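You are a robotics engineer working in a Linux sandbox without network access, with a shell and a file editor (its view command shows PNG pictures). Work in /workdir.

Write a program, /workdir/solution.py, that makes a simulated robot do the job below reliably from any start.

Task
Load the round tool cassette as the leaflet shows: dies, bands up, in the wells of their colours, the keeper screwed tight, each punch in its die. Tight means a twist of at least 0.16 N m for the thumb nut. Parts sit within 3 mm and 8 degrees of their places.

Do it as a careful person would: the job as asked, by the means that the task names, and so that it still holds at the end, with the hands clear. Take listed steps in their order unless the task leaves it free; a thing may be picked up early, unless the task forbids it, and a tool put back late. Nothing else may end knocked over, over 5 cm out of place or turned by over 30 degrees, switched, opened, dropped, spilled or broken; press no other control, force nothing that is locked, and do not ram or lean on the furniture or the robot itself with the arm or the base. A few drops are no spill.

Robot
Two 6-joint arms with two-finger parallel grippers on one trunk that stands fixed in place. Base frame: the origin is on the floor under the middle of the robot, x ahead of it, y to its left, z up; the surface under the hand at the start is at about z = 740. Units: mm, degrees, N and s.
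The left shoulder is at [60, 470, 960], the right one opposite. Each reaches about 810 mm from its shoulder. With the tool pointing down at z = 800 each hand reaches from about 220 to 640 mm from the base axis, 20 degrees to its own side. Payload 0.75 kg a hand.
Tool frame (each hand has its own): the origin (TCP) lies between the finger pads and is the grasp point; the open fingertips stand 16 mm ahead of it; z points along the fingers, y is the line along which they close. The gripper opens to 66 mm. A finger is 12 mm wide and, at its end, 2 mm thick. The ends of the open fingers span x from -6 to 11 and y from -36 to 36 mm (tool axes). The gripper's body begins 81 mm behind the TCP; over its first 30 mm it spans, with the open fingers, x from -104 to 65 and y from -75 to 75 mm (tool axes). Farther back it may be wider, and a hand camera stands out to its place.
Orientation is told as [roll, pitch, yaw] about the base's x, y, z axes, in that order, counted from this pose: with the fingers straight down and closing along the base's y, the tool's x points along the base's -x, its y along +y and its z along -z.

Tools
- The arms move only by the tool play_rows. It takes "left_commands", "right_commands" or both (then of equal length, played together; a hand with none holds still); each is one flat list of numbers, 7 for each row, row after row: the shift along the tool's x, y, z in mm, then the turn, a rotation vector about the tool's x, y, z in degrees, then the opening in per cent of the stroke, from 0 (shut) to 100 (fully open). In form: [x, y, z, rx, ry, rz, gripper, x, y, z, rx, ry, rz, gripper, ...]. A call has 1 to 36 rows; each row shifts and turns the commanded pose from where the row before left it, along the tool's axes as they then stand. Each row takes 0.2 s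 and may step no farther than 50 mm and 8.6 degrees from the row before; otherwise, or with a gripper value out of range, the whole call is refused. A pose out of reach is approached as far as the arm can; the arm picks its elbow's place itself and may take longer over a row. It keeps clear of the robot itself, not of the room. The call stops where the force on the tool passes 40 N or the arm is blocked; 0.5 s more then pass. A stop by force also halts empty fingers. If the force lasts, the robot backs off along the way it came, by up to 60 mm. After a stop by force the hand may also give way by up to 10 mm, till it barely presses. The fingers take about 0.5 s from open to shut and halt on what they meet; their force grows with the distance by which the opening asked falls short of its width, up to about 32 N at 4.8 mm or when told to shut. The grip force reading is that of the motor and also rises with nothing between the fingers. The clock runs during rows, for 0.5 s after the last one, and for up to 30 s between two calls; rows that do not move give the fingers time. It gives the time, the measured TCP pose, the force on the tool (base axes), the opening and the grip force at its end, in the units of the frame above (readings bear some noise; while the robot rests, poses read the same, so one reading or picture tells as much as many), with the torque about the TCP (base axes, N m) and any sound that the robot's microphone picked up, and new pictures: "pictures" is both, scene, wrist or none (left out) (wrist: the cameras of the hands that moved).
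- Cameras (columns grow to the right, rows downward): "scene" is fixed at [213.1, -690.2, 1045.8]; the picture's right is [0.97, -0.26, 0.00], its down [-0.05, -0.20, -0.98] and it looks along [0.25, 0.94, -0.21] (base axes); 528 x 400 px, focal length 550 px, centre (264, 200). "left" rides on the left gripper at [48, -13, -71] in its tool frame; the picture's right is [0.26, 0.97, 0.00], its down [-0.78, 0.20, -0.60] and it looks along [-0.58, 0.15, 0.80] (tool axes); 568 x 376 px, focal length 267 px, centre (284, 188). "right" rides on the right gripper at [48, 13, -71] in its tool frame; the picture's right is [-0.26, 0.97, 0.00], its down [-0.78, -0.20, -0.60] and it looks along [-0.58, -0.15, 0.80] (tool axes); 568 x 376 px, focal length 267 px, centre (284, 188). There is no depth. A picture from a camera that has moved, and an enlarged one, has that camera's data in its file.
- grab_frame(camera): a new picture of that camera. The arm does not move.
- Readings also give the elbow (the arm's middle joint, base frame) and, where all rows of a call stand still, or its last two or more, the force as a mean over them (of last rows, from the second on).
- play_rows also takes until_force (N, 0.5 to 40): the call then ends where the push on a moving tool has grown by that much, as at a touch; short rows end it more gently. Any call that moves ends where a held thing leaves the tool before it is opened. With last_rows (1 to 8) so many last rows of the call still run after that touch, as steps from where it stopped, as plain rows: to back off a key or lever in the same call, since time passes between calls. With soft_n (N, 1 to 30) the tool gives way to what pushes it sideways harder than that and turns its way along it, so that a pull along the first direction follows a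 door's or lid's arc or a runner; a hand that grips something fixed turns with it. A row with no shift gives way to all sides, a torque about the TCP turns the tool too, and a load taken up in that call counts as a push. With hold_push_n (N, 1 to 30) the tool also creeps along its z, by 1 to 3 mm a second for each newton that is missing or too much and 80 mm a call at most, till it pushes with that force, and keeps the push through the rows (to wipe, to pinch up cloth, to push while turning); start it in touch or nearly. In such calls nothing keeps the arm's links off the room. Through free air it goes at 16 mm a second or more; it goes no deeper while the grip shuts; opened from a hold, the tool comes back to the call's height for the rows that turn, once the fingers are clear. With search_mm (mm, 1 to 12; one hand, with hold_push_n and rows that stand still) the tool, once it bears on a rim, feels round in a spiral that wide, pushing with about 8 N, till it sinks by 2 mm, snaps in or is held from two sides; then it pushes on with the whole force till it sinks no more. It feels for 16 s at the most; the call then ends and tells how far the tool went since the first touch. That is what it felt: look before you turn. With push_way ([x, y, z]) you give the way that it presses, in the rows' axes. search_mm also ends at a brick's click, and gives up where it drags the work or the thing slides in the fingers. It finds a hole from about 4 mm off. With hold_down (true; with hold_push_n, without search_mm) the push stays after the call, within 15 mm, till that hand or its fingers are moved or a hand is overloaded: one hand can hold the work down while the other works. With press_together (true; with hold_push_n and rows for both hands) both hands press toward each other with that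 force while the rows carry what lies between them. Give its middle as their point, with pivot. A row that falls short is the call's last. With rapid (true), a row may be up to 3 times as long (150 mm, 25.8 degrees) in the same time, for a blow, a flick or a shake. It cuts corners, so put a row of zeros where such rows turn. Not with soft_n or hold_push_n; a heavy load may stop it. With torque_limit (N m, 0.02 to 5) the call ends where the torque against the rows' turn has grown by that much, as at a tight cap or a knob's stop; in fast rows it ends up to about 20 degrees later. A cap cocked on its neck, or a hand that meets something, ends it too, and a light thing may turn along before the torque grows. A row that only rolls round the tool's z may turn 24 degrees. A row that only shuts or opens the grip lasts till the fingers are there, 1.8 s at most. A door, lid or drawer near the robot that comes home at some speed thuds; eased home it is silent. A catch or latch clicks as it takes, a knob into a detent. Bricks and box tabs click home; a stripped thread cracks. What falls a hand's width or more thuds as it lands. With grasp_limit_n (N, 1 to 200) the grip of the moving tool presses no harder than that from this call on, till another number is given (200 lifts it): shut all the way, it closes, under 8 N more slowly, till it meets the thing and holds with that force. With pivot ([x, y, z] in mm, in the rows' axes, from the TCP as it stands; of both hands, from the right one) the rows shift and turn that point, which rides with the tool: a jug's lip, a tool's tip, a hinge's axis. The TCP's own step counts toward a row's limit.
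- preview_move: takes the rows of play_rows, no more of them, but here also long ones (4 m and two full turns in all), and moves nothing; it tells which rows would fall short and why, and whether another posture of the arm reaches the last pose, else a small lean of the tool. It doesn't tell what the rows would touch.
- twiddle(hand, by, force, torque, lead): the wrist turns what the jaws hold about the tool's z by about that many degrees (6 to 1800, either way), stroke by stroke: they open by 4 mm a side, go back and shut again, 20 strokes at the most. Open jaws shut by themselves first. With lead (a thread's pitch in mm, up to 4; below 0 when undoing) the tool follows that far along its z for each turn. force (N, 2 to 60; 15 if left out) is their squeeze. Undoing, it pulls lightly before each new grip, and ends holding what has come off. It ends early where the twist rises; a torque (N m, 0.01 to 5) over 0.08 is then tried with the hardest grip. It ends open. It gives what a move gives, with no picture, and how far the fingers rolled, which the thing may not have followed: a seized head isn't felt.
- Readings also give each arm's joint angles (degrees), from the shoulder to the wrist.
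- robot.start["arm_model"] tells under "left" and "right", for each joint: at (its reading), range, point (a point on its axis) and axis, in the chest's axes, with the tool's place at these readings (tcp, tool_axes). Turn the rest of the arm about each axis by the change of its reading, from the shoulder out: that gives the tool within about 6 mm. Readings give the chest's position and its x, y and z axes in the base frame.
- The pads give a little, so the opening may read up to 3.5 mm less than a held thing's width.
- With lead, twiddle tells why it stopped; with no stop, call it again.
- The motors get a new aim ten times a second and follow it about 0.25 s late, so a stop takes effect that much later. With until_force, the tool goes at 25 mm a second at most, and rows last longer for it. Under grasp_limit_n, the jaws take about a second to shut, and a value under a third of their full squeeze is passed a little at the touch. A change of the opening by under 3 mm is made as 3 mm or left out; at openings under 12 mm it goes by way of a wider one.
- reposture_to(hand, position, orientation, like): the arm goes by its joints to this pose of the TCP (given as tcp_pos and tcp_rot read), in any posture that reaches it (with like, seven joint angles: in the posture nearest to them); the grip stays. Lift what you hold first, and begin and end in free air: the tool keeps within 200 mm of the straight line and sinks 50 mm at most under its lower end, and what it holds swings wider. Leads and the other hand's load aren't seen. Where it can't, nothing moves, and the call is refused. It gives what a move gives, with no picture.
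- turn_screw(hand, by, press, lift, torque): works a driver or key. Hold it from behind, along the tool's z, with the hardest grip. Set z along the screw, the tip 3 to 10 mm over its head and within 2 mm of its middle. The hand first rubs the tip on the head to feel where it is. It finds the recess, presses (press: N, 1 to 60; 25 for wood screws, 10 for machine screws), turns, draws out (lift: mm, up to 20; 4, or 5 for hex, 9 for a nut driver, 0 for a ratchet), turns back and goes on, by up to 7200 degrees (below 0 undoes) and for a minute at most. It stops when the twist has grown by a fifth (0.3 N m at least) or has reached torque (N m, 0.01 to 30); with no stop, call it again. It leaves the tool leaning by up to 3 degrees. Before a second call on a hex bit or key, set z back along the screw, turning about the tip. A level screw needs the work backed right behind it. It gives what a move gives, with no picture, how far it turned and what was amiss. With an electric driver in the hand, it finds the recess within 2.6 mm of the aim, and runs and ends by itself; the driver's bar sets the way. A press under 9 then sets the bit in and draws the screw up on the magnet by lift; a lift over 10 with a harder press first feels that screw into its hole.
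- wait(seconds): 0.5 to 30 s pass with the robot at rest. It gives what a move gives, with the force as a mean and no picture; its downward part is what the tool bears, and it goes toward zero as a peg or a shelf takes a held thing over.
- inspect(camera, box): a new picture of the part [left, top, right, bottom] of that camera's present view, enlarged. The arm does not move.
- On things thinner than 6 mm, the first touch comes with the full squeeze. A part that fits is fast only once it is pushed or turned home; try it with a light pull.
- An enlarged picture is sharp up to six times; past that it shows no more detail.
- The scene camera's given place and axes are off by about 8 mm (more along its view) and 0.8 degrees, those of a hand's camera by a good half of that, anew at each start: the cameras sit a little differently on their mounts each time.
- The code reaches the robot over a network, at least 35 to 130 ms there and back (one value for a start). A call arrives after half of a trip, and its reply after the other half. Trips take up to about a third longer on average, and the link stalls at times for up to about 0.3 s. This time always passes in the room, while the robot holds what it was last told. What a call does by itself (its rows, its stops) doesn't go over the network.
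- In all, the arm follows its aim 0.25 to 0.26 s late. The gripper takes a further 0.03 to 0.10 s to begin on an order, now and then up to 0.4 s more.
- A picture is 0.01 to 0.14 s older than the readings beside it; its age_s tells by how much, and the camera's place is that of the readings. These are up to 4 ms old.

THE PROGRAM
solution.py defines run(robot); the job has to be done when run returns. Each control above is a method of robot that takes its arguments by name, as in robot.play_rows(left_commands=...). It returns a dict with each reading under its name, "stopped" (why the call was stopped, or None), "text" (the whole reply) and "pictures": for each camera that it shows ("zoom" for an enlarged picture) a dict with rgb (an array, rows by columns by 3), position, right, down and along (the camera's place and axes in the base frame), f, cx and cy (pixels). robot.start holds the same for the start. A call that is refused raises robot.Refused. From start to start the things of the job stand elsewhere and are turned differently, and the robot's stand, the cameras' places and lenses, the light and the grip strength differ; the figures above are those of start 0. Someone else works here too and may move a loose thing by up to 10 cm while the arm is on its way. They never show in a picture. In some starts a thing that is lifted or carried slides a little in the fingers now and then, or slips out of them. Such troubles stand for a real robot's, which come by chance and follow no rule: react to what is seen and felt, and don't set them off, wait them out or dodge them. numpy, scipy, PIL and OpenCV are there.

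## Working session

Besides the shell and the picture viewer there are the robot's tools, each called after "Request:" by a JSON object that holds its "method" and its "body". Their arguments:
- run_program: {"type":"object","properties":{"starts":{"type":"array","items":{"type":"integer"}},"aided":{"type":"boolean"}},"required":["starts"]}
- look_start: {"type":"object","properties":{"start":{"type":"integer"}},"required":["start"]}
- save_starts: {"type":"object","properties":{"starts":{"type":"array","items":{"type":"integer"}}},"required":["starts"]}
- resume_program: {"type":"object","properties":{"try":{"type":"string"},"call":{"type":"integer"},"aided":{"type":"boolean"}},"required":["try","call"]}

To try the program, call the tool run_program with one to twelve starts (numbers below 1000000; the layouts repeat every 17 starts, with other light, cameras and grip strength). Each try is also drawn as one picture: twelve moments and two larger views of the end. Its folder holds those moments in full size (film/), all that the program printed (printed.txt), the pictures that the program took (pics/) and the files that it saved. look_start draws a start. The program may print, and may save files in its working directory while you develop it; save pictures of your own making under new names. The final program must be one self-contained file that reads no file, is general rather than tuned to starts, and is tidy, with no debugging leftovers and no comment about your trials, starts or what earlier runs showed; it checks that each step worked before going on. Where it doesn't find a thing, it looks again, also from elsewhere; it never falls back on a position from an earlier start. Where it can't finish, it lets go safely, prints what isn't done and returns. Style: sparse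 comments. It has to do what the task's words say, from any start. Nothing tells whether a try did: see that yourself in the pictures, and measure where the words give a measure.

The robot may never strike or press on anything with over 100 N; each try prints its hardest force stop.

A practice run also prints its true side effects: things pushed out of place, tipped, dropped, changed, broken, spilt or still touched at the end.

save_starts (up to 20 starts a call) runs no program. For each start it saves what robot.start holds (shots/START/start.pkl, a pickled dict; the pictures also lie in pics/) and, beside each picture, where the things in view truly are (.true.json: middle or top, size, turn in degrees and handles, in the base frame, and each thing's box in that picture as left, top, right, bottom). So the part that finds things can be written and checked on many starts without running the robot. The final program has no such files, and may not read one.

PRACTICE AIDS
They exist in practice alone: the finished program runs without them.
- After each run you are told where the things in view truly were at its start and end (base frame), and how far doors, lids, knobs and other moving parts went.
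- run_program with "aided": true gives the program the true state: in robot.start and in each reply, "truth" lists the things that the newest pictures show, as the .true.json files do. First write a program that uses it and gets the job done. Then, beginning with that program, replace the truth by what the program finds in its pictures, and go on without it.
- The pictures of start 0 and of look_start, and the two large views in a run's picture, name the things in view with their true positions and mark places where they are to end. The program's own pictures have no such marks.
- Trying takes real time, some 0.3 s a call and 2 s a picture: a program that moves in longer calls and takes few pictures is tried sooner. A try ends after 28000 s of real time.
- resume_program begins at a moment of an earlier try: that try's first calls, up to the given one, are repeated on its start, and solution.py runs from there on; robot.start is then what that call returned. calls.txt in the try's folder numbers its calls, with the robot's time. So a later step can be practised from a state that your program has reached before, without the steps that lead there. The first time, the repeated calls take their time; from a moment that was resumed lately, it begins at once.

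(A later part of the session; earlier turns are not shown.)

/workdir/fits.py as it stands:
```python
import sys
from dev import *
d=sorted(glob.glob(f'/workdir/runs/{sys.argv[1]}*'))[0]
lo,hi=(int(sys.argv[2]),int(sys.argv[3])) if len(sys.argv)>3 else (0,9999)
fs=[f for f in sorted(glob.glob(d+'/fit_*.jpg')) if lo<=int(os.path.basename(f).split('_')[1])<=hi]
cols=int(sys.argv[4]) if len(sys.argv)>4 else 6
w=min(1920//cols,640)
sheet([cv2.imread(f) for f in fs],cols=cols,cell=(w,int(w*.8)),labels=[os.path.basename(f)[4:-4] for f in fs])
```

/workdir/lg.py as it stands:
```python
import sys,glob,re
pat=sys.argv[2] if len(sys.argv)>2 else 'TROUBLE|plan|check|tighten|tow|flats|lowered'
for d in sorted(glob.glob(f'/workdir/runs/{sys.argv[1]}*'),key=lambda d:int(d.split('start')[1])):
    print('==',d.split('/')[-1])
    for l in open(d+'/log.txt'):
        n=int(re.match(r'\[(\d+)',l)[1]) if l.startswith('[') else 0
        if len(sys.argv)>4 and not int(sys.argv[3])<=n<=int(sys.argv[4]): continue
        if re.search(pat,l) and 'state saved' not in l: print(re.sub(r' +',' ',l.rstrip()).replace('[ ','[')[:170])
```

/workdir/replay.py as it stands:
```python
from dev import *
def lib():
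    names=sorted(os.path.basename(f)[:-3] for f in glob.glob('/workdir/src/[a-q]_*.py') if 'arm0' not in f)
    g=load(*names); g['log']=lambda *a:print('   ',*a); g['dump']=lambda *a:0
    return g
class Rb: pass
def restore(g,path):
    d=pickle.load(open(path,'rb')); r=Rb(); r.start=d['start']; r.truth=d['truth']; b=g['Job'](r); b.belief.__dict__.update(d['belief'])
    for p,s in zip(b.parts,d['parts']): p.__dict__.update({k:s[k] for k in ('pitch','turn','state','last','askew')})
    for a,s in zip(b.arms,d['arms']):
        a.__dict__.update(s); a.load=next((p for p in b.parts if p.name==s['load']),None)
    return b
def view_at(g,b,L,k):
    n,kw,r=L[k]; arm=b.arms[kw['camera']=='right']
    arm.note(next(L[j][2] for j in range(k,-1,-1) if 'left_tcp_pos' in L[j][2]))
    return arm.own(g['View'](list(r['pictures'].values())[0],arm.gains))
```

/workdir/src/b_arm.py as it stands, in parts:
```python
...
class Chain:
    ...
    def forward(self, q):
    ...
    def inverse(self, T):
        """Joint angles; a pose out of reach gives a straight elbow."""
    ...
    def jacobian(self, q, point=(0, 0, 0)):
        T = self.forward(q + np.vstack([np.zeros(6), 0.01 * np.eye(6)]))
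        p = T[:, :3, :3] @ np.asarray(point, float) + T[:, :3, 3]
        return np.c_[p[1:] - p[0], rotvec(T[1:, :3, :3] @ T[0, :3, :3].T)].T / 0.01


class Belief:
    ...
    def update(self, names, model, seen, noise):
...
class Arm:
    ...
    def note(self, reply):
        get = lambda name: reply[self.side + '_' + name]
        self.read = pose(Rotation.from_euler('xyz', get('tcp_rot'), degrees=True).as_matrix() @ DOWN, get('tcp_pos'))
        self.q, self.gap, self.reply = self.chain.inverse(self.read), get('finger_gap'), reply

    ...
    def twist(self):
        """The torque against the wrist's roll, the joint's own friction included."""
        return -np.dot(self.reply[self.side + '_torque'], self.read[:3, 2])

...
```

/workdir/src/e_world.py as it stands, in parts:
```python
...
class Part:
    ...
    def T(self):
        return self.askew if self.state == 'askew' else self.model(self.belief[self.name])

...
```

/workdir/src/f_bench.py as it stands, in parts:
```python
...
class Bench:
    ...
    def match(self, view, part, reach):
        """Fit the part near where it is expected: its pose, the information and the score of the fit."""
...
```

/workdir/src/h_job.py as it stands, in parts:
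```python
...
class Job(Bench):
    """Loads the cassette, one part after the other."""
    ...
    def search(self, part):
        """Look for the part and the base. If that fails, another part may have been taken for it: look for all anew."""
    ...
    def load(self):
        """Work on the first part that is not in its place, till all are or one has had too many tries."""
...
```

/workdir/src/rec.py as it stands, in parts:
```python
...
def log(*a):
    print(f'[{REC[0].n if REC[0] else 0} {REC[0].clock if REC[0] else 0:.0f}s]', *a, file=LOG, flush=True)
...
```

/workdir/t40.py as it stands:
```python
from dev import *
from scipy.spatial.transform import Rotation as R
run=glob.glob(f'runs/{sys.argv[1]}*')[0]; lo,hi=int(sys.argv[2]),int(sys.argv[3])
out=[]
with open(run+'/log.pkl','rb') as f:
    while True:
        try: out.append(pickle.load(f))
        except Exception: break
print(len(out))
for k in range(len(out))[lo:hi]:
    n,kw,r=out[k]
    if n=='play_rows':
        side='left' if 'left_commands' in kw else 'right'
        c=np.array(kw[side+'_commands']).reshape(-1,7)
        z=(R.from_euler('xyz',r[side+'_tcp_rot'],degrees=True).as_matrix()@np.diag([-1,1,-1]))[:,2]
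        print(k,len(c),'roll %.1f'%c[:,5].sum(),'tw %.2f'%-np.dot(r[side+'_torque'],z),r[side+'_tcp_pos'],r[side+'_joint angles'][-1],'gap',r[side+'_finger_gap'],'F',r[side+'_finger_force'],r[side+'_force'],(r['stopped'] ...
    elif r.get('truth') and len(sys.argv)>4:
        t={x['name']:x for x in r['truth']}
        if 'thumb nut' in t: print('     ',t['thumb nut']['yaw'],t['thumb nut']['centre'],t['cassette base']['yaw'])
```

```bash
cd /workdir && python3 lg.py 040_start332 'TROUBLE|plan nut|lowered|hover|stroke|regrip|tighten|TRUTH (nut|base)|put' 110 215 | cut -c1-160 | head -90
```

```text
== 040_start332
[116 146s] TRUTH base [350.0, -38.0, 769.0] 36.0 0 | believed loose 0 [349.13 -37.99 769.11] 36
[116 146s] put 0.9 5.5
[119 149s] put 0.9 5.5
[123 154s] hover [-0.12 -1.09 0.68] [-0.11 -0.23 -0.02]
[125 157s] hover [0.47 0.38 -1.02] [0.28 -0.06 0.01]
[126 159s] lowered 4.0 [-2.26 -4.15 11.92] [-7.7, 16.6, 5.2]
[127 163s] lowered 4.0 [-0.81 -3.92 12. ] [12.2, -25.5, -4.5]
[128 167s] lowered 4.0 [0.06 -0.02 2.63] [13.1, -26.4, -8.5]
[129 168s] lowered -0.5 [-0.06 -0.65 2.62] [-1.4, 1.3, 8.3]
[133 173s] TRUTH base [350.0, -38.0, 769.0] 36.0 0 | believed loose 0 [349.09 -38.53 769.11] 36
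[142 189s] TRUTH base [350.0, -38.0, 769.0] 36.0 0 | believed loose 0 [349. -37.67 769.1 ] 36
[142 189s] put 0.0 5.5
[146 196s] put 0.0 5.5
[147 198s] hover [-0.93 -0.84 -1.93] [-0.28 -0.09 0.15]
[149 200s] hover [0.07 -1.43 -1.63] [-0.28 -0.1 0.15]
[151 203s] hover [0.89 -0.33 -0.63] [-0.05 -0.09 0.05]
[152 205s] lowered 6.0 [1.03 -1.31 11.84] [-2.0, -1.3, 9.3]
[153 209s] lowered 6.0 [1.83 -0.71 11.88] [-11.4, -20.0, 5.5]
[154 213s] lowered 6.0 [0.13 -1.49 6.51] [-4.1, -7.4, 2.1]
[155 215s] lowered -5.0 [1.28 -1.24 1.61] [-2.6, -7.1, 10.2]
[159 219s] TRUTH base [351.0, -37.0, 769.0] 36.0 0 | believed loose 0 [349.61 -36.16 768.86] 36
[159 219s] plan nut right cost 0.1 lean 0 yaw 64 open 52.0 rest None
[169 233s] TRUTH nut [511.0, -346.0, 793.0] 149.0 0 | believed held 0 [0. 0. 8.] 0
[169 233s] TRUTH base [351.0, -37.0, 769.0] 36.0 0 | believed loose 0 [349.59 -35.51 768.87] 36
[169 233s] put 0.0 5.5
[172 237s] put 0.0 5.5
[176 241s] hover [-0.69 -0.95 1.04] [-0.17 -0.05 0.12]
[178 244s] hover [-0.8 -0.16 -1.32] [0.08 0.13 0.1 ]
[179 245s] lowered 2.0 [1.33 1.98 7.79] [4.9, 5.2, 11.1]
[181 247s] put 0.0 5.5
[184 249s] put 0.0 5.5
[188 253s] hover [-1.8 0.09 -1.85] [0.04 0.16 0.01]
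[190 256s] hover [1.18 -1.31 -0.32] [-0.17 -0.17 0.13]
[192 258s] hover [-0.97 -0.51 -1.51] [-0.06 0.35 0.03]
[194 260s] hover [-0.52 -0.7 -0.11] [-0.11 -0.1 0.42]
[195 262s] lowered 2.0 [1.3 1.6 8.05] [5.0, 6.5, 13.9]
[196 268s] stroke False 159 True 0.06 [3.17 8.87 -5.92] 29.2
[197 272s] TROUBLE the nut has slid off the stud
[200 276s] TRUTH nut [358.0, -27.0, 870.0] -72.0 3 | believed held 0 [0. 0. 8.] 0
[200 276s] TRUTH base [367.0, -24.0, 769.0] 39.0 0 | believed loose 0 [349.23 -34.08 768.91] 36
[200 276s] put 0.1 5.5
[200 276s] put inf inf
[200 276s] put inf inf
[200 276s] put inf inf
[200 276s] put 0.1 inf
[200 276s] put 0.1 inf
[208 291s] TRUTH nut [375.0, -194.0, 748.0] 111.0 0 | believed loose 0 [375.14 -192.47 747.89] -20
[208 291s] TRUTH base [367.0, -24.0, 769.0] 39.0 0 | believed loose 0 [349.21 -34.27 768.93] 36
[208 291s] plan nut right cost 0.0 lean 0 yaw 40 open 52.0 rest None
```

```bash
cd /workdir && python3 lg.py 040_start332 'TROUBLE|plan nut|lowered|stroke|regrip|tighten|TRUTH (nut|base)' 215 400 | cut -c1-140 | head -100;  python3 lg.py 040_start321 'TROUBLE|plan nut|lowered|stroke|regrip|tighten|TRUTH (nut|base)' 180 290 | cut -c1-140 | head -40
```

```text
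== 040_start332
[216 301s] TRUTH nut [375.0, -193.0, 793.0] 111.0 0 | believed held 0 [0. 0. 8.] 0
[216 301s] TRUTH base [367.0, -24.0, 769.0] 39.0 0 | believed loose 0 [349.22 -34.26 768.92] 36
[234 320s] lowered 2.0 [0.72 1.54 8.18] [5.8, 9.1, 13.4]
[235 326s] stroke False 160 True 0.02 [8.39 -1.5 -1.16] 28.9
[236 330s] TROUBLE the nut has slid off the stud
[239 334s] TRUTH nut [367.0, -19.0, 874.0] -69.0 2 | believed held 0 [0. 0. 8.] 0
[239 334s] TRUTH base [367.0, -24.0, 769.0] 39.0 0 | believed loose 0 [365.65 -20.86 768.98] 40
[253 353s] lowered 2.0 [1.5 2.27 8.03] [5.1, 8.9, 11.8]
[265 365s] lowered 2.0 [1.27 2.61 8.45] [2.3, 4.3, 11.9]
[277 377s] lowered 2.0 [1.34 2.09 8.07] [3.2, 4.3, 10.6]
[278 383s] stroke False 160 True 0.15 [9.72 -3.83 -1.71] 28.9
[279 386s] TROUBLE the nut has slid off the stud
[282 391s] TRUTH nut [368.0, -26.0, 868.0] -64.0 27 | believed held 0 [0. 0. 8.] 0
[282 391s] TRUTH base [367.0, -20.0, 769.0] 39.0 0 | believed loose 0 [365.67 -20.66 768.99] 40
[294 408s] lowered 2.0 [0.97 2.63 8.1 ] [-1.6, -0.4, 10.2]
[304 417s] lowered 2.0 [0.98 1.21 8.22] [-2.9, -5.5, 10.3]
[305 422s] stroke False 160 True 0.12 [9.2 -0.27 -0.73] 28.9
[306 426s] TROUBLE the nut has slid off the stud
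[309 430s] TRUTH nut [372.0, -27.0, 873.0] -67.0 31 | believed held 0 [0. 0. 8.] 0
[309 430s] TRUTH base [368.0, -14.0, 769.0] 39.0 0 | believed loose 0 [366.03 -18.22 768.98] 39
[317 442s] lowered 2.0 [0.57 0.27 8.97] [-2.2, -6.2, 12.3]
[321 446s] TROUBLE the nut is not seen on the stud
[325 453s] TRUTH nut [383.0, 30.0, 785.0] -162.0 180 | believed lost 0 [0. 0. 8.] 0
[325 453s] TRUTH base [368.0, -14.0, 769.0] 39.0 0 | believed loose 0 [369.68 -10.04 768.98] 39
[342 473s] TRUTH nut [383.0, 30.0, 785.0] -162.0 180 | believed askew 180 [384.62 37.01 778.78] 58
[342 473s] TRUTH base [368.0, -14.0, 769.0] 39.0 0 | believed loose 0 [369.68 -10.04 768.98] 39
[342 473s] plan nut left cost 2.2 lean -9 yaw -112 open 52.0 rest None
[346 485s] plan nut left cost 3.7 lean -1 yaw 38 open 52.0 rest None
[359 505s] TRUTH nut [380.0, 31.0, 842.0] -158.0 178 | believed held 180 [0. 0. 8.] 0
[359 505s] TRUTH base [368.0, -14.0, 769.0] 39.0 0 | believed loose 0 [368.57 -10.25 768.98] 39
[367 512s] lowered 2.0 [0.05 1. 2.12] [3.9, -6.1, 4.6]
[368 520s] stroke False 160 True 0.05 [-0.09 0.52 -4.92] 28.9
[372 526s] regrip [-0.47 -1.61 5.81] [0.92 2.23 -5.33 3.82 -7.41 65.09] [1.2 -2. 0. ]
[376 531s] TRUTH nut [367.0, -13.0, 797.0] -51.0 180 | believed askew 180 [367.45 -9.1 791.58] 125
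[376 531s] TRUTH base [367.0, -13.0, 769.0] 39.0 0 | believed loose 0 [368.37 -10.08 768.98] 39
[377 544s] stroke True -1 True 0.04 [-1.83 -0.66 0.13] 29.2
[378 552s] stroke True 160 True 0.1 [0.06 1.01 -0.19] 29.2
[382 558s] regrip [-0.8 -0.9 1.38] [1.09 2.1 -5.19 3.22 -6.73 63.31] [0.2 0.19 0. ]
[383 560s] TRUTH nut [366.0, -13.0, 797.0] -14.0 180 | believed askew 180 [367.56 -8.95 791.73] 123
[383 560s] TRUTH base [367.0, -12.0, 769.0] 39.0 0 | believed loose 0 [368.37 -10.08 768.98] 39
[384 570s] stroke True 1 True -0.01 [-0.75 0.89 0.61] 29.2
[385 578s] stroke True 160 True 0.05 [-0.08 0.56 -0.07] 29.2
[389 584s] regrip [-2.57 0.22 2.62] [0.87 2.67 -4.96 3.5 -6.45 63. ] [0.79 0.34 0. ]
[395 591s] TRUTH nut [367.0, -13.0, 797.0] 26.0 180 | believed askew 180 [367. -8.81 791.96] 122
[395 591s] TRUTH base [367.0, -12.0, 769.0] 39.0 0 | believed loose 0 [368.37 -10.08 768.98] 39
[396 603s] stroke True 1 True 0.1 [-1.25 -0.78 -0.08] 28.9
[397 614s] stroke True 161 True 0.08 [-0.19 -0. -0.69] 28.9
== 040_start321
[180 222s] lowered -5.0 [-0.06 -0.23 3.27] [-11.3, -17.7, 11.8]
[184 226s] TRUTH base [370.0, 24.0, 769.0] 180.0 0 | believed loose 0 [370.87 20.71 769.39] 180
[184 226s] plan nut right cost 9.9 lean 20 yaw 20 open 52.0 rest (array([375., -210., 740.]), 0)
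[201 251s] TRUTH nut [378.0, -206.0, 748.0] -84.0 0 | believed loose 0 [379.36 -210.57 748.74] -41
[201 251s] TRUTH base [370.0, 24.0, 769.0] 180.0 0 | believed loose 0 [371.37 21.42 769.93] 180
[201 251s] plan nut right cost 3.0 lean 0 yaw 39 open 52.0 rest None
[210 263s] TRUTH nut [378.0, -206.0, 795.0] -84.0 0 | believed held 0 [0. 0. 8.] 0
[210 263s] TRUTH base [370.0, 24.0, 769.0] 180.0 0 | believed loose 0 [371.42 21.18 769.96] 180
[222 278s] lowered 2.0 [0.92 0.61 8.25] [1.9, 2.8, 10.2]
[223 290s] stroke False 160 True 0.09 [-1.56 -7.14 -0.83] 29.2
[224 294s] TROUBLE the nut has slid off the stud
[227 298s] TRUTH nut [369.0, 26.0, 874.0] 91.0 1 | believed held 0 [0. 0. 8.] 0
[227 298s] TRUTH base [368.0, 21.0, 769.0] 180.0 0 | believed loose 0 [371.22 20.6 769.99] 180
[235 306s] lowered 2.0 [-0.03 -0.37 7.31] [-2.4, -4.7, 9.9]
[236 313s] stroke False 160 True 0.09 [-1.42 0.09 -2.22] 29.2
[240 318s] regrip [0.79 -1.79 0.55] [-0.72 1.32 6.73 0.3 0.25 56.76] [0.15 1.94 -0. ]
[249 329s] TRUTH nut [367.0, 22.0, 804.0] 132.0 0 | believed askew 0 [367.95 15.77 804.73] 137
[249 329s] TRUTH base [367.0, 22.0, 769.0] 180.0 0 | believed loose 0 [369.35 16.2 770. ] 180
[250 342s] stroke False 160 True 0.09 [-0.88 0.02 -1.73] 29.2
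[254 347s] regrip [0.23 -1.56 -3.75] [-0.65 2.05 5.25 0.41 0.52 56.58] [0.32 0.01 -0. ]
[256 350s] TRUTH nut [367.0, 22.0, 803.0] 173.0 0 | believed askew 0 [367.24 16.01 803.25] 136
[256 350s] TRUTH base [367.0, 22.0, 769.0] 180.0 0 | believed loose 0 [369.35 16.2 770. ] 180
[257 357s] stroke False 159 True 0.06 [2.17 1.91 -0.68] 28.9
[261 363s] regrip [-0.97 -1.12 2.65] [0.85 6.29 4.63 0.35 0.29 56.7 ] [-0.03 -0.05 -0. ]
[269 372s] TRUTH nut [363.0, 24.0, 802.0] -146.0 0 | believed askew 0 [363.34 18.21 802.64] 136
[269 372s] TRUTH base [363.0, 24.0, 769.0] 171.0 0 | believed loose 0 [369.35 16.2 770. ] 180
[270 386s] stroke False 160 True 0.04 [-1.09 1.06 -0.95] 29.2
[274 392s] regrip [1.97 -2.49 -1. ] [0.78 6.97 3.42 0.5 0.51 56.63] [0.53 -0.32 -0. ]
[280 399s] TRUTH nut [362.0, 24.0, 801.0] -105.0 0 | believed askew 0 [362.67 18.29 801.42] 136
[280 399s] TRUTH base [362.0, 24.0, 769.0] 171.0 0 | believed loose 0 [369.35 16.2 770. ] 180
[281 413s] stroke False 160 True 0.12 [-1.29 0.86 -1.3 ] 28.9
[285 418s] regrip [0.89 -1.39 0.24] [0.83 7.23 2.28 0.42 0.16 56.84] [0.07 0.23 0. ]
[287 420s] TRUTH nut [362.0, 24.0, 799.0] -64.0 0 | believed askew 0 [362.43 18.34 800.28] 137
[287 420s] TRUTH base [362.0, 24.0, 769.0] 171.0 0 | believed loose 0 [369.35 16.2 770. ] 180
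[288 431s] stroke False 160 True 0.03 [-0.91 0.62 -1.28] 28.9
```

```bash
cd /workdir && python3 lg.py 040_start332 'camera|held nut|fit base' 0 240 | grep -v "^\[[0-9]\{1,2\} .*fit\|^\[1[0-5].*fit" | cut -c1-140; python3 t40.py 040_start332 186 200;  python3 t40.py 040_start332 230 237; python3 fits.py 040_start332 183 232 5
```

```text
== 040_start332
[2 1s] camera left 0.87 [0.15 0.23 0.1 0.45 0. -0.44]
[2 1s] camera left 0.86 [0.17 0.51 -0.25 0.56 0. -0.51]
[4 3s] camera right 0.86 [-0.39 -1. -11.51 0.09 -0.16 0.05]
[4 3s] camera right 0.85 [-0.29 -0.92 -12.05 0.09 -0.22 0.08]
[169 233s] held nut 0.8 [-0.59 -1.55 0.48 -0.39 -0.47 0.06] gap 29.2
[171 237s] fit base 0 0.73 miss [-0.77 -0.05 -0.23 -0.22 -0.02 0.24] surprise 1.8
[172 237s] held nut 0.8 [-0.02 0.04 0.04 0.23 -0.06 0.09] gap 29.2
[174 239s] fit base 0 0.74 miss [-0.06 0.19 0.26 -0.12 -0.28 0.22] surprise 1.7
[175 239s] held nut 0.81 [-0.01 -0.02 -0.01 -0.1 0.06 0.09] gap 29.2
[181 247s] held nut 0.81 [-1.04 -1.9 0.49 0.57 -0.31 0.1 ] gap 29.2
[183 249s] fit base 0 0.72 miss [0.06 -0.86 0.11 0.34 -0.4 -0.35] surprise 4.6
[184 249s] held nut 0.82 [-0.01 0.03 0.01 0.1 0.04 0.12] gap 29.2
[186 251s] fit base 0 0.71 miss [0.38 0.18 -0.09 0.44 -0.77 0.05] surprise 3.4
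[187 251s] held nut 0.82 [0.04 -0.03 -0.02 -0.14 -0.11 0.13] gap 29.2
[200 276s] held nut 0.77 [-2.45 -4.67 3.04 -4.74 1.85 0.05] gap 28.9
[202 283s] held nut 0.81 [-0.03 0.09 0.11 0.22 0.11 0.21] gap 28.9
[216 301s] held nut 0.78 [-0.52 -0.81 0.28 0.34 0.1 -0. ] gap 28.9
[218 304s] fit base 0 0.17 miss [-12.19 0.42 -3.58 0.72 -0.5 -19.56] surprise 5.4
[219 304s] fit base 0 0.74 miss [-21.22 0.43 -0.59 0.19 -0.19 -3.27] surprise 5.3
[220 304s] held nut 0.83 [0.14 -0.07 -0.17 -0.35 -0.3 -0.03] gap 28.9
[222 307s] fit base 0 0.69 miss [0.45 0.05 0.11 0.02 0.01 0.04] surprise 1.3
[223 307s] held nut 0.83 [0.09 -0.02 -0.04 -0.02 -0.17 0. ] gap 28.9
[225 309s] fit base 0 0.7 miss [0.21 -0.15 0.45 0.17 -0.11 0.06] surprise 1.7
[226 309s] held nut 0.83 [0.02 -0.02 -0.02 -0.05 -0.06 -0.03] gap 28.9
[239 334s] held nut 0.78 [-0.06 0.05 2.38 -1.63 1.48 0.12] gap 28.9
2206
188 4 roll -0.2 tw 0.03 [356.1, -27.8, 821.4] 1.2 gap 29.2 F 32.8 [2.8, 4.7, 5.0] 
189 2 roll 0.3 tw 0.08 [354.2, -27.7, 833.2] 1.2 gap 29.2 F 32.9 [-1.3, -2.0, -9.6] 
190 4 roll -0.2 tw -0.03 [353.2, -26.5, 819.8] 1.3 gap 29.2 F 33.3 [0.3, -0.1, 3.6] 
191 2 roll 0.1 tw -0.05 [353.3, -28.2, 832.9] 1.3 gap 29.2 F 32.9 [-1.7, -1.5, -8.6] 
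192 4 roll -0.2 tw 0.01 [355.2, -27.2, 821.1] 1.3 gap 29.2 F 33.0 [1.9, 3.2, 4.3] 
193 2 roll 0.2 tw 0.01 [354.4, -28.3, 832.3] 1.1 gap 29.2 F 33.2 [-1.2, -1.1, -8.6] 
194 4 roll 0.1 tw 0.04 [354.9, -27.1, 819.6] 1.5 gap 29.2 F 33.2 [0.7, 0.3, 5.4] 
195 5 roll -0.7 tw -0.11 [355.6, -26.3, 815.6] 1.4 gap 29.2 F 33.0 [5.0, 6.5, 13.9] 
196 19 roll 159.0 tw 0.06 [355.9, -27.1, 809.8] 159.2 gap 29.2 F 33.0 [-0.3, -5.2, 5.0] 
197 15 roll -320.0 tw -0.09 [348.8, -28.2, 807.9] -159.3 gap 28.9 F 33.3 [-8.5, -11.4, 5.6] 
199 9 roll 1.3 tw 0.04 [351.8, -30.7, 877.5] -159.3 gap 28.9 F 32.8 [-0.7, -1.2, -8.6] 
2206
230 2 roll 0.6 tw 0.04 [368.2, -19.4, 829.4] -1.4 gap 28.9 F 33.1 [-1.9, -1.8, -8.3] 
231 4 roll -0.5 tw 0.01 [369.4, -17.3, 820.7] -1.3 gap 28.9 F 33.2 [4.0, 4.1, 5.1] 
232 2 roll 0.1 tw 0.02 [368.6, -18.1, 832.7] -1.7 gap 28.9 F 33.1 [-0.4, -1.6, -7.3] 
233 4 roll 0.0 tw -0.01 [368.4, -17.2, 819.8] -1.1 gap 28.9 F 32.8 [3.1, 4.9, 4.2] 
234 5 roll -0.0 tw -0.07 [369.1, -16.4, 814.8] -0.9 gap 28.9 F 33.4 [5.8, 9.1, 13.4] 
235 19 roll 161.4 tw 0.02 [376.6, -21.0, 813.7] 159.7 gap 28.9 F 33.4 [8.2, 5.5, 10.7] 
236 15 roll -320.0 tw -0.09 [366.1, -14.2, 813.0] -160.0 gap 28.9 F 32.8 [-1.7, 1.4, 9.2] 
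```

View /workdir/tmp/m.png

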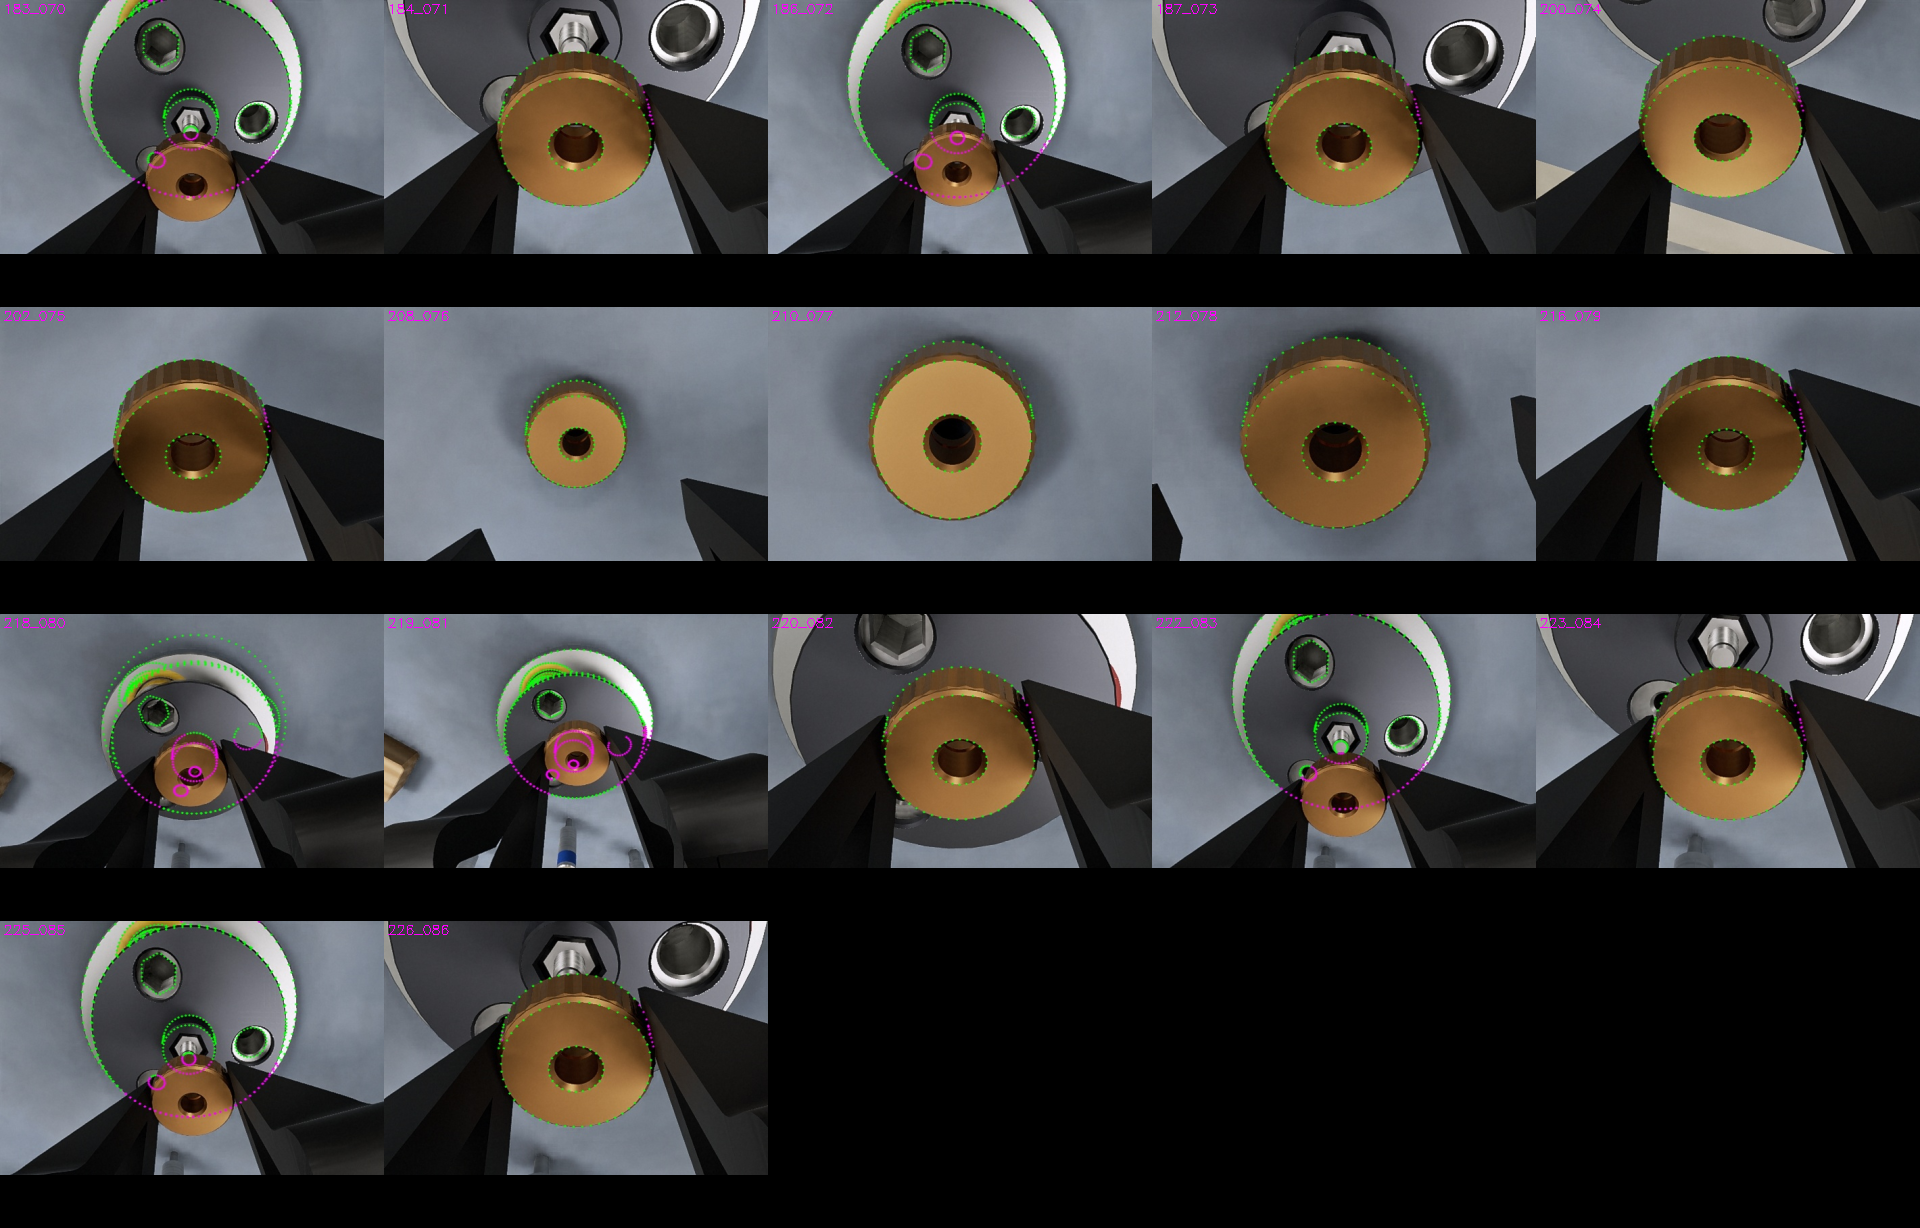

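```bash
cd /workdir && cat > t55.py <<'EOF'
import glob,pickle,re,numpy as np
np.set_printoptions(precision=1,suppress=True)
for run in sorted(glob.glob('runs/03[89]*')+glob.glob('runs/040*')):
    L=open(run+'/log.txt').read().split('\n'); out=[]
    for s in sorted(glob.glob(run+'/state_*.pkl'))[:45]:
        d=pickle.load(open(s,'rb'))
        for a in d['arms']:
            if a['load']=='nut':
                n=d['n']; nxt=[l for l in L if re.match(r'\[(\d+)',l) and int(re.match(r'\[(\d+)',l)[1])>n and ('stroke' in l or 'down' in l)]
                m=re.search(r'\[([-\d. ]+)\] \S+$',nxt[0]) if nxt and 'stroke' in nxt[0] else None
                out.append(f"{a['side'][0]}{a['grasp'][:3,3]}->{np.array(m[1].split(),float) if m else 'down'}")
    print(run[5:],*out[:5])
EOF
python3 t55.py; python3 lg.py 040_start332 'at grip' 160 216; python3 t40.py 040_start332 162 170; python3 t40.py 040_start332 211 217
```

```text
038_start10 l[ 0.8  0.3 19.2]->[-0.9 -0.2 -2.6]
038_start1000 l[-2.4  0.5 18.3]->[-1.3  3.1 -2.4]
038_start1011 l[ 0.8  0.5 18.6]->[-2.4  0.7 -5.3]
038_start104 l[ 0.4  0.3 18.9]->[-1.  -0.3 -2.7]
038_start208 l[ 0.6  0.1 18.1]->[-1.1  0.2 -1.2]
038_start300 l[ 0.3  0.2 17.8]->[-0.3 -0.7 -0.9]
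038_start302 l[-0.3  0.3 18.1]->[-1.1  0.4 -1.7]
038_start304 l[-0.6  0.3 19.6]->[-0.7 -1.4 -1.4]
038_start306 l[ 0.7  0.5 19.1]->[-0.  -1.2 -0.8]
038_start311
038_start315 r[ 0.4 -0.4 17.9]->[-0.5 -0.3 -1.4]
038_start321
039_start1000 l[-0.8  0.3 16.5]->[-1.3  3.2 -4.2]
039_start311 l[ 0.7  0.2 18.4]->[-0.4  0.3 -2.4]
039_start321
039_start322 l[-0.1  0.1 18. ]->[-0.5 -0.2 -0.9]
039_start323 l[ 0.3  0.3 18.7]->[-0.4 -0.4 -0.9]
039_start324 l[ 1.  -1.2 17.8]->[ 2.7  0.  -1.8]
039_start325 l[-0.6  0.1 19. ]->[ 0.8 -0.9 -0.9]
039_start326 l[-0.1 -0.1 17. ]->[ 0.3 -0.3 -1.8]
039_start327 l[ 0.6  0.3 19.8]->[-1.1  0.1 -1.4]
039_start328 l[ 1.   0.4 19. ]->[-0.3 -0.4 -0.9]
039_start329 l[ 0.6  0.4 19.5]->[-0.5  0.1 -1.1]
039_start330 l[ 1.4  0.3 19.7]->[-1.1  0.2 -2.5]
040_start321 r[ 0.9 -0.2 18.6]->[-1.6 -7.1 -0.8] r[ 0.6 -0.4 17. ]->[-1.4  0.1 -2.2]
040_start322 l[ 0.5  0.3 19.5]->[-0.  -0.6 -1. ]
040_start331 l[ 1.4  0.4 19.7]->[-0.8 -0.5 -1. ]
040_start332 r[ 3.  -0.2 19.1]->[ 3.2  8.9 -5.9] r[10.5 -0.2 15.6]->down r[ 1.6  0.  17.4]->[ 8.4 -1.5 -1.2] r[ 1.5 -0.1 15.3]->[ 9.7 -3.8 -1.7] r[ 2.8 -0.6 11.9]->[ 9.2 -0.3 -0.7]
040_start333 l[ 2.1  0.2 20. ]->[ 0.7 -1.2 -1.7]
040_start334 l[ 0.7  0.2 18.2]->[-0.9 -0.9 -0.6]
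040_start335 l[-0.2  0.2 18.4]->[-0.6 -0.3 -1.8]
040_start336 l[ 1.4  0.2 17.6]->[ 3.5 -0.6 -4.7]
040_start337 l[-1.5  0.  17.4]->[ 0.4 -1.1 -0.7]
040_start338 r[ 0.4 -0.1 19.5]->[-0.6 -0.5 -1.9]
040_start339 l[ 0.4  0.3 19.7]->[-0.7  0.5 -0.8]
040_start340 l[ 0.   0.3 18.4]->[-0.4 -0.6 -1.5]
== 040_start332
[164 228s] at grip [0.47 -1.31 0.12]
[213 298s] at grip [-0.61 0.73 0.48]
2206
162 5 roll -0.9 tw -0.01 [511.7, -339.9, 784.4] -45.5 gap 51.9 F 0.1 [5.7, 0.8, 5.5] 
164 5 roll 0.1 tw 0.05 [511.2, -338.8, 759.5] -45.3 gap 51.9 F 0.0 [2.6, 0.9, 5.7] 
165 2 roll 0.0 tw -0.01 [509.0, -340.2, 757.7] -45.9 gap 51.9 F 0.1 [-7.9, -2.3, 2.9] 
166 2 roll 0.1 tw -0.00 [512.1, -339.9, 759.5] -45.9 gap 51.9 F 0.0 [-1.7, -1.6, -8.1] 
167 2 roll 0.0 tw -0.00 [512.9, -339.8, 760.2] -45.6 gap 29.2 F 32.4 [-2.5, -0.2, -1.1] 
168 5 roll 0.3 tw 0.00 [512.7, -341.7, 804.1] -45.8 gap 29.2 F 32.8 [-1.9, -0.5, -10.2] 
2206
211 5 roll -0.4 tw -0.03 [376.3, -190.8, 782.3] 4.3 gap 51.9 F 0.1 [2.3, 2.1, 4.3] 
213 4 roll -0.3 tw -0.06 [376.7, -190.6, 758.4] 4.3 gap 51.9 F 0.0 [2.1, 2.5, 4.8] 
214 2 roll 0.0 tw -0.06 [376.8, -190.5, 757.6] 4.3 gap 28.9 F 32.8 [3.9, 2.9, 9.8] 
215 5 roll 0.4 tw 0.08 [377.1, -190.1, 802.8] 3.9 gap 28.9 F 33.1 [-0.7, -0.4, -9.4] 
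```

```bash
cd /workdir && python3 lg.py 04 'lowered 2.0' | tr '\n' ' ' | sed 's/== /\n/g; s/lowered 2.0//g; s/\[[0-9]* [0-9]*s\]//g' | cut -c1-200; python3 lg.py 039 'lowered 2.0' | tr '\n' ' ' | sed 's/== /\n/g; s/lowered 2.0//g; s/\[[0-9]* [0-9]*s\]//g' | cut -c1-200; cat exp2.py; ls runs/040_start332/state_* | head -24 | xargs -n1 basename | tr '\n' ' '
```

```text
040_start321   [0.92 0.61 8.25] [1.9, 2.8, 10.2]   [-0.03 -0.37 7.31] [-2.4, -4.7, 9.9] 
040_start322   [-0.04 0.09 7.93] [-4.5, 8.1, 11.1] 
040_start331   [0.74 -0.44 7.56] [6.9, -8.8, 15.7] 
040_start332   [1.33 1.98 7.79] [4.9, 5.2, 11.1]   [1.3 1.6 8.05] [5.0, 6.5, 13.9]   [0.72 1.54 8.18] [5.8, 9.1, 13.4]   [1.5 2.27 8.03] [5.1, 8.9, 11.8]   [1.27 2.61 8.45] [2.3, 4.3, 11.9]   [1.34 2.
040_start333   [0.51 -0.25 7.38] [-9.3, 8.7, 14.5] 
040_start334   [1.07 0.19 7.03] [6.2, -5.9, 12.9] 
040_start335   [-0.02 0.7 7.36] [-0.3, 1.3, 11.7] 
040_start336   [2.68 -2.28 7.44] [14.3, -12.4, 10.8]   [0.07 0.04 6.5 ] [1.5, -1.3, 12.5] 
040_start337   [0.16 0.29 7.03] [5.6, -6.5, 14.9] 
040_start338   [0.1 0.04 7.29] [-4.0, -6.6, 9.5] 
040_start339   [0.52 -0.57 7.07] [-4.4, 5.1, 14.0] 
040_start340   [-0.01 0.22 7.07] [-1.4, 2.2, 16.2] 

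039_start311   [0.67 -0.33 8.03] [8.0, -8.5, 13.1] 
039_start321 
039_start322   [0.06 0.31 9.21] [1.4, 0.6, 19.6] 
039_start323   [0.24 -0.06 7.48] [2.3, -0.6, 17.9] 
039_start324   [-0.26 -0.13 7.69] [-2.0, 2.0, 17.7] 
039_start325   [0.11 -0.01 7.41] [-11.8, 10.9, 10.7] 
039_start326   [-1.97 -0.01 7.32] [-3.3, 2.1, 12.8]   [-0.32 -0.23 7.38] [0.5, 1.0, 16.1] 
039_start327   [0.87 -0.34 6.63] [-0.8, 1.2, 12.8] 
039_start328   [0.63 -0.56 7.94] [-7.1, 7.9, 7.6] 
039_start329   [0.21 -0.18 7.2 ] [6.2, -7.3, 13.3] 
039_start330   [0.79 -0.16 7.16] [2.6, -2.7, 15.0] 
039_start1000   [-1.09 -0.92 7.04] [5.3, -5.9, 12.0] 


def run(robot):
    job = load_state(Recorder(robot), '/workdir/runs/033_start203/state_308.pkl')
    job.load()
    job.finish()
state_061.pkl state_070.pkl state_084.pkl state_094.pkl state_107.pkl state_116.pkl state_1200.pkl state_133.pkl state_142.pkl state_1438.pkl state_159.pkl state_1613.pkl state_169.pkl state_1797.pkl state_1989.pkl state_200.pkl state_208.pkl state_216.pkl state_2204.pkl state_239.pkl state_282.pkl state_309.pkl state_325.pkl state_342.pkl 
```

```bash
cd /workdir && cat > t56.py <<'EOF'
from replay import *
g=lib(); globals().update(g)
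def rd(run):
    with open(run+'/log.pkl','rb') as f:
        while True:
            try: yield pickle.load(f)
            except Exception: return
for run in ['runs/040_start%d'%s for s in (332,321,333,336,340)]:
    it=rd(run); r=Rb(); r.start=next(it)[2]
    for p in r.start['pictures'].values(): p['rgb']=cv2.imdecode(p['rgb'],1)
    b=Job(r); D={'left':[],'right':[]}
    for k,(n,kw,rep) in enumerate(it,1):
        if k>400: break
        if n!='play_rows': continue
        arm=b.arms['right_commands' in kw]; arm.note(rep)
        for row in np.reshape(kw[arm.side+'_commands'],(-1,7)): arm.aim=arm.aim@twist(row[:6])
        if rep['stopped']: arm.aim=arm.read.copy(); continue
        J=arm.chain.jacobian(arm.q); W=np.r_[rep[arm.side+'_force'],np.radians(1)*1000*np.array(rep[arm.side+'_torque'])]
        D[arm.side].append(np.r_[arm.chain.inverse(arm.aim)-arm.q, -J.T@W])
    for side,d in D.items():
        d=np.array(d); out=[]
        for j in range(6):
            x,y=np.diff(d[:,j]),np.diff(d[:,6+j]); ok=np.abs(x)<5
            c=np.polyfit(y[ok],x[ok],1)[0]; out.append(f'{c:.4f}({np.corrcoef(x[ok],y[ok])[0,1]:.2f})')
        print(run[5:],side,*out)
q=np.array([56,45,62,0,73,0.]); J=b.arms[1].chain.jacobian(q,(0,0,18)); print(J[:3], b.arms[1].chain.forward(q)[:3,3])
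EOF
python3 t56.py
```

```text
040_start332 left 0.0017(0.08) 0.0112(0.49) 0.0038(0.62) 0.0123(0.17) 0.0020(0.34) 0.0498(0.15)
040_start332 right 0.0114(0.55) 0.0165(0.83) 0.0064(0.81) 0.0342(0.51) 0.0003(0.03) 0.1163(0.39)
040_start321 left -0.0101(-0.25) 0.0158(0.60) 0.0021(0.27) 0.0248(0.26) 0.0054(0.54) 0.0141(0.04)
040_start321 right 0.0036(0.16) 0.0127(0.63) 0.0028(0.39) 0.0129(0.22) 0.0021(0.27) 0.0933(0.26)
040_start333 left 0.0046(0.20) 0.0158(0.75) 0.0046(0.67) 0.0075(0.08) 0.0032(0.30) 0.1187(0.38)
040_start333 right -0.0135(-0.19) 0.0117(0.62) 0.0032(0.73) 0.0525(0.57) 0.0043(0.66) -0.1771(-0.37)
040_start336 left 0.0012(0.06) 0.0132(0.58) 0.0032(0.41) 0.0250(0.26) 0.0006(0.07) 0.1212(0.39)
040_start336 right -0.0131(-0.32) 0.0124(0.56) 0.0045(0.69) 0.0872(0.62) 0.0038(0.48) -0.2042(-0.39)
040_start340 left -0.0044(-0.15) 0.0170(0.75) 0.0045(0.52) 0.0282(0.37) 0.0032(0.27) 0.0990(0.29)
040_start340 right -0.0090(-0.23) 0.0124(0.57) 0.0037(0.60) 0.0415(0.29) 0.0050(0.53) -0.0670(-0.09)
[[-7.28 -0.87 -2.98 -3.01 -2.12  0.  ]
 [ 4.91 -1.29 -4.42  2.03 -3.15  0.  ]
 [ 0.   -8.78 -5.01  0.    0.    0.  ]] [341.47 -53.05 888.92]
```

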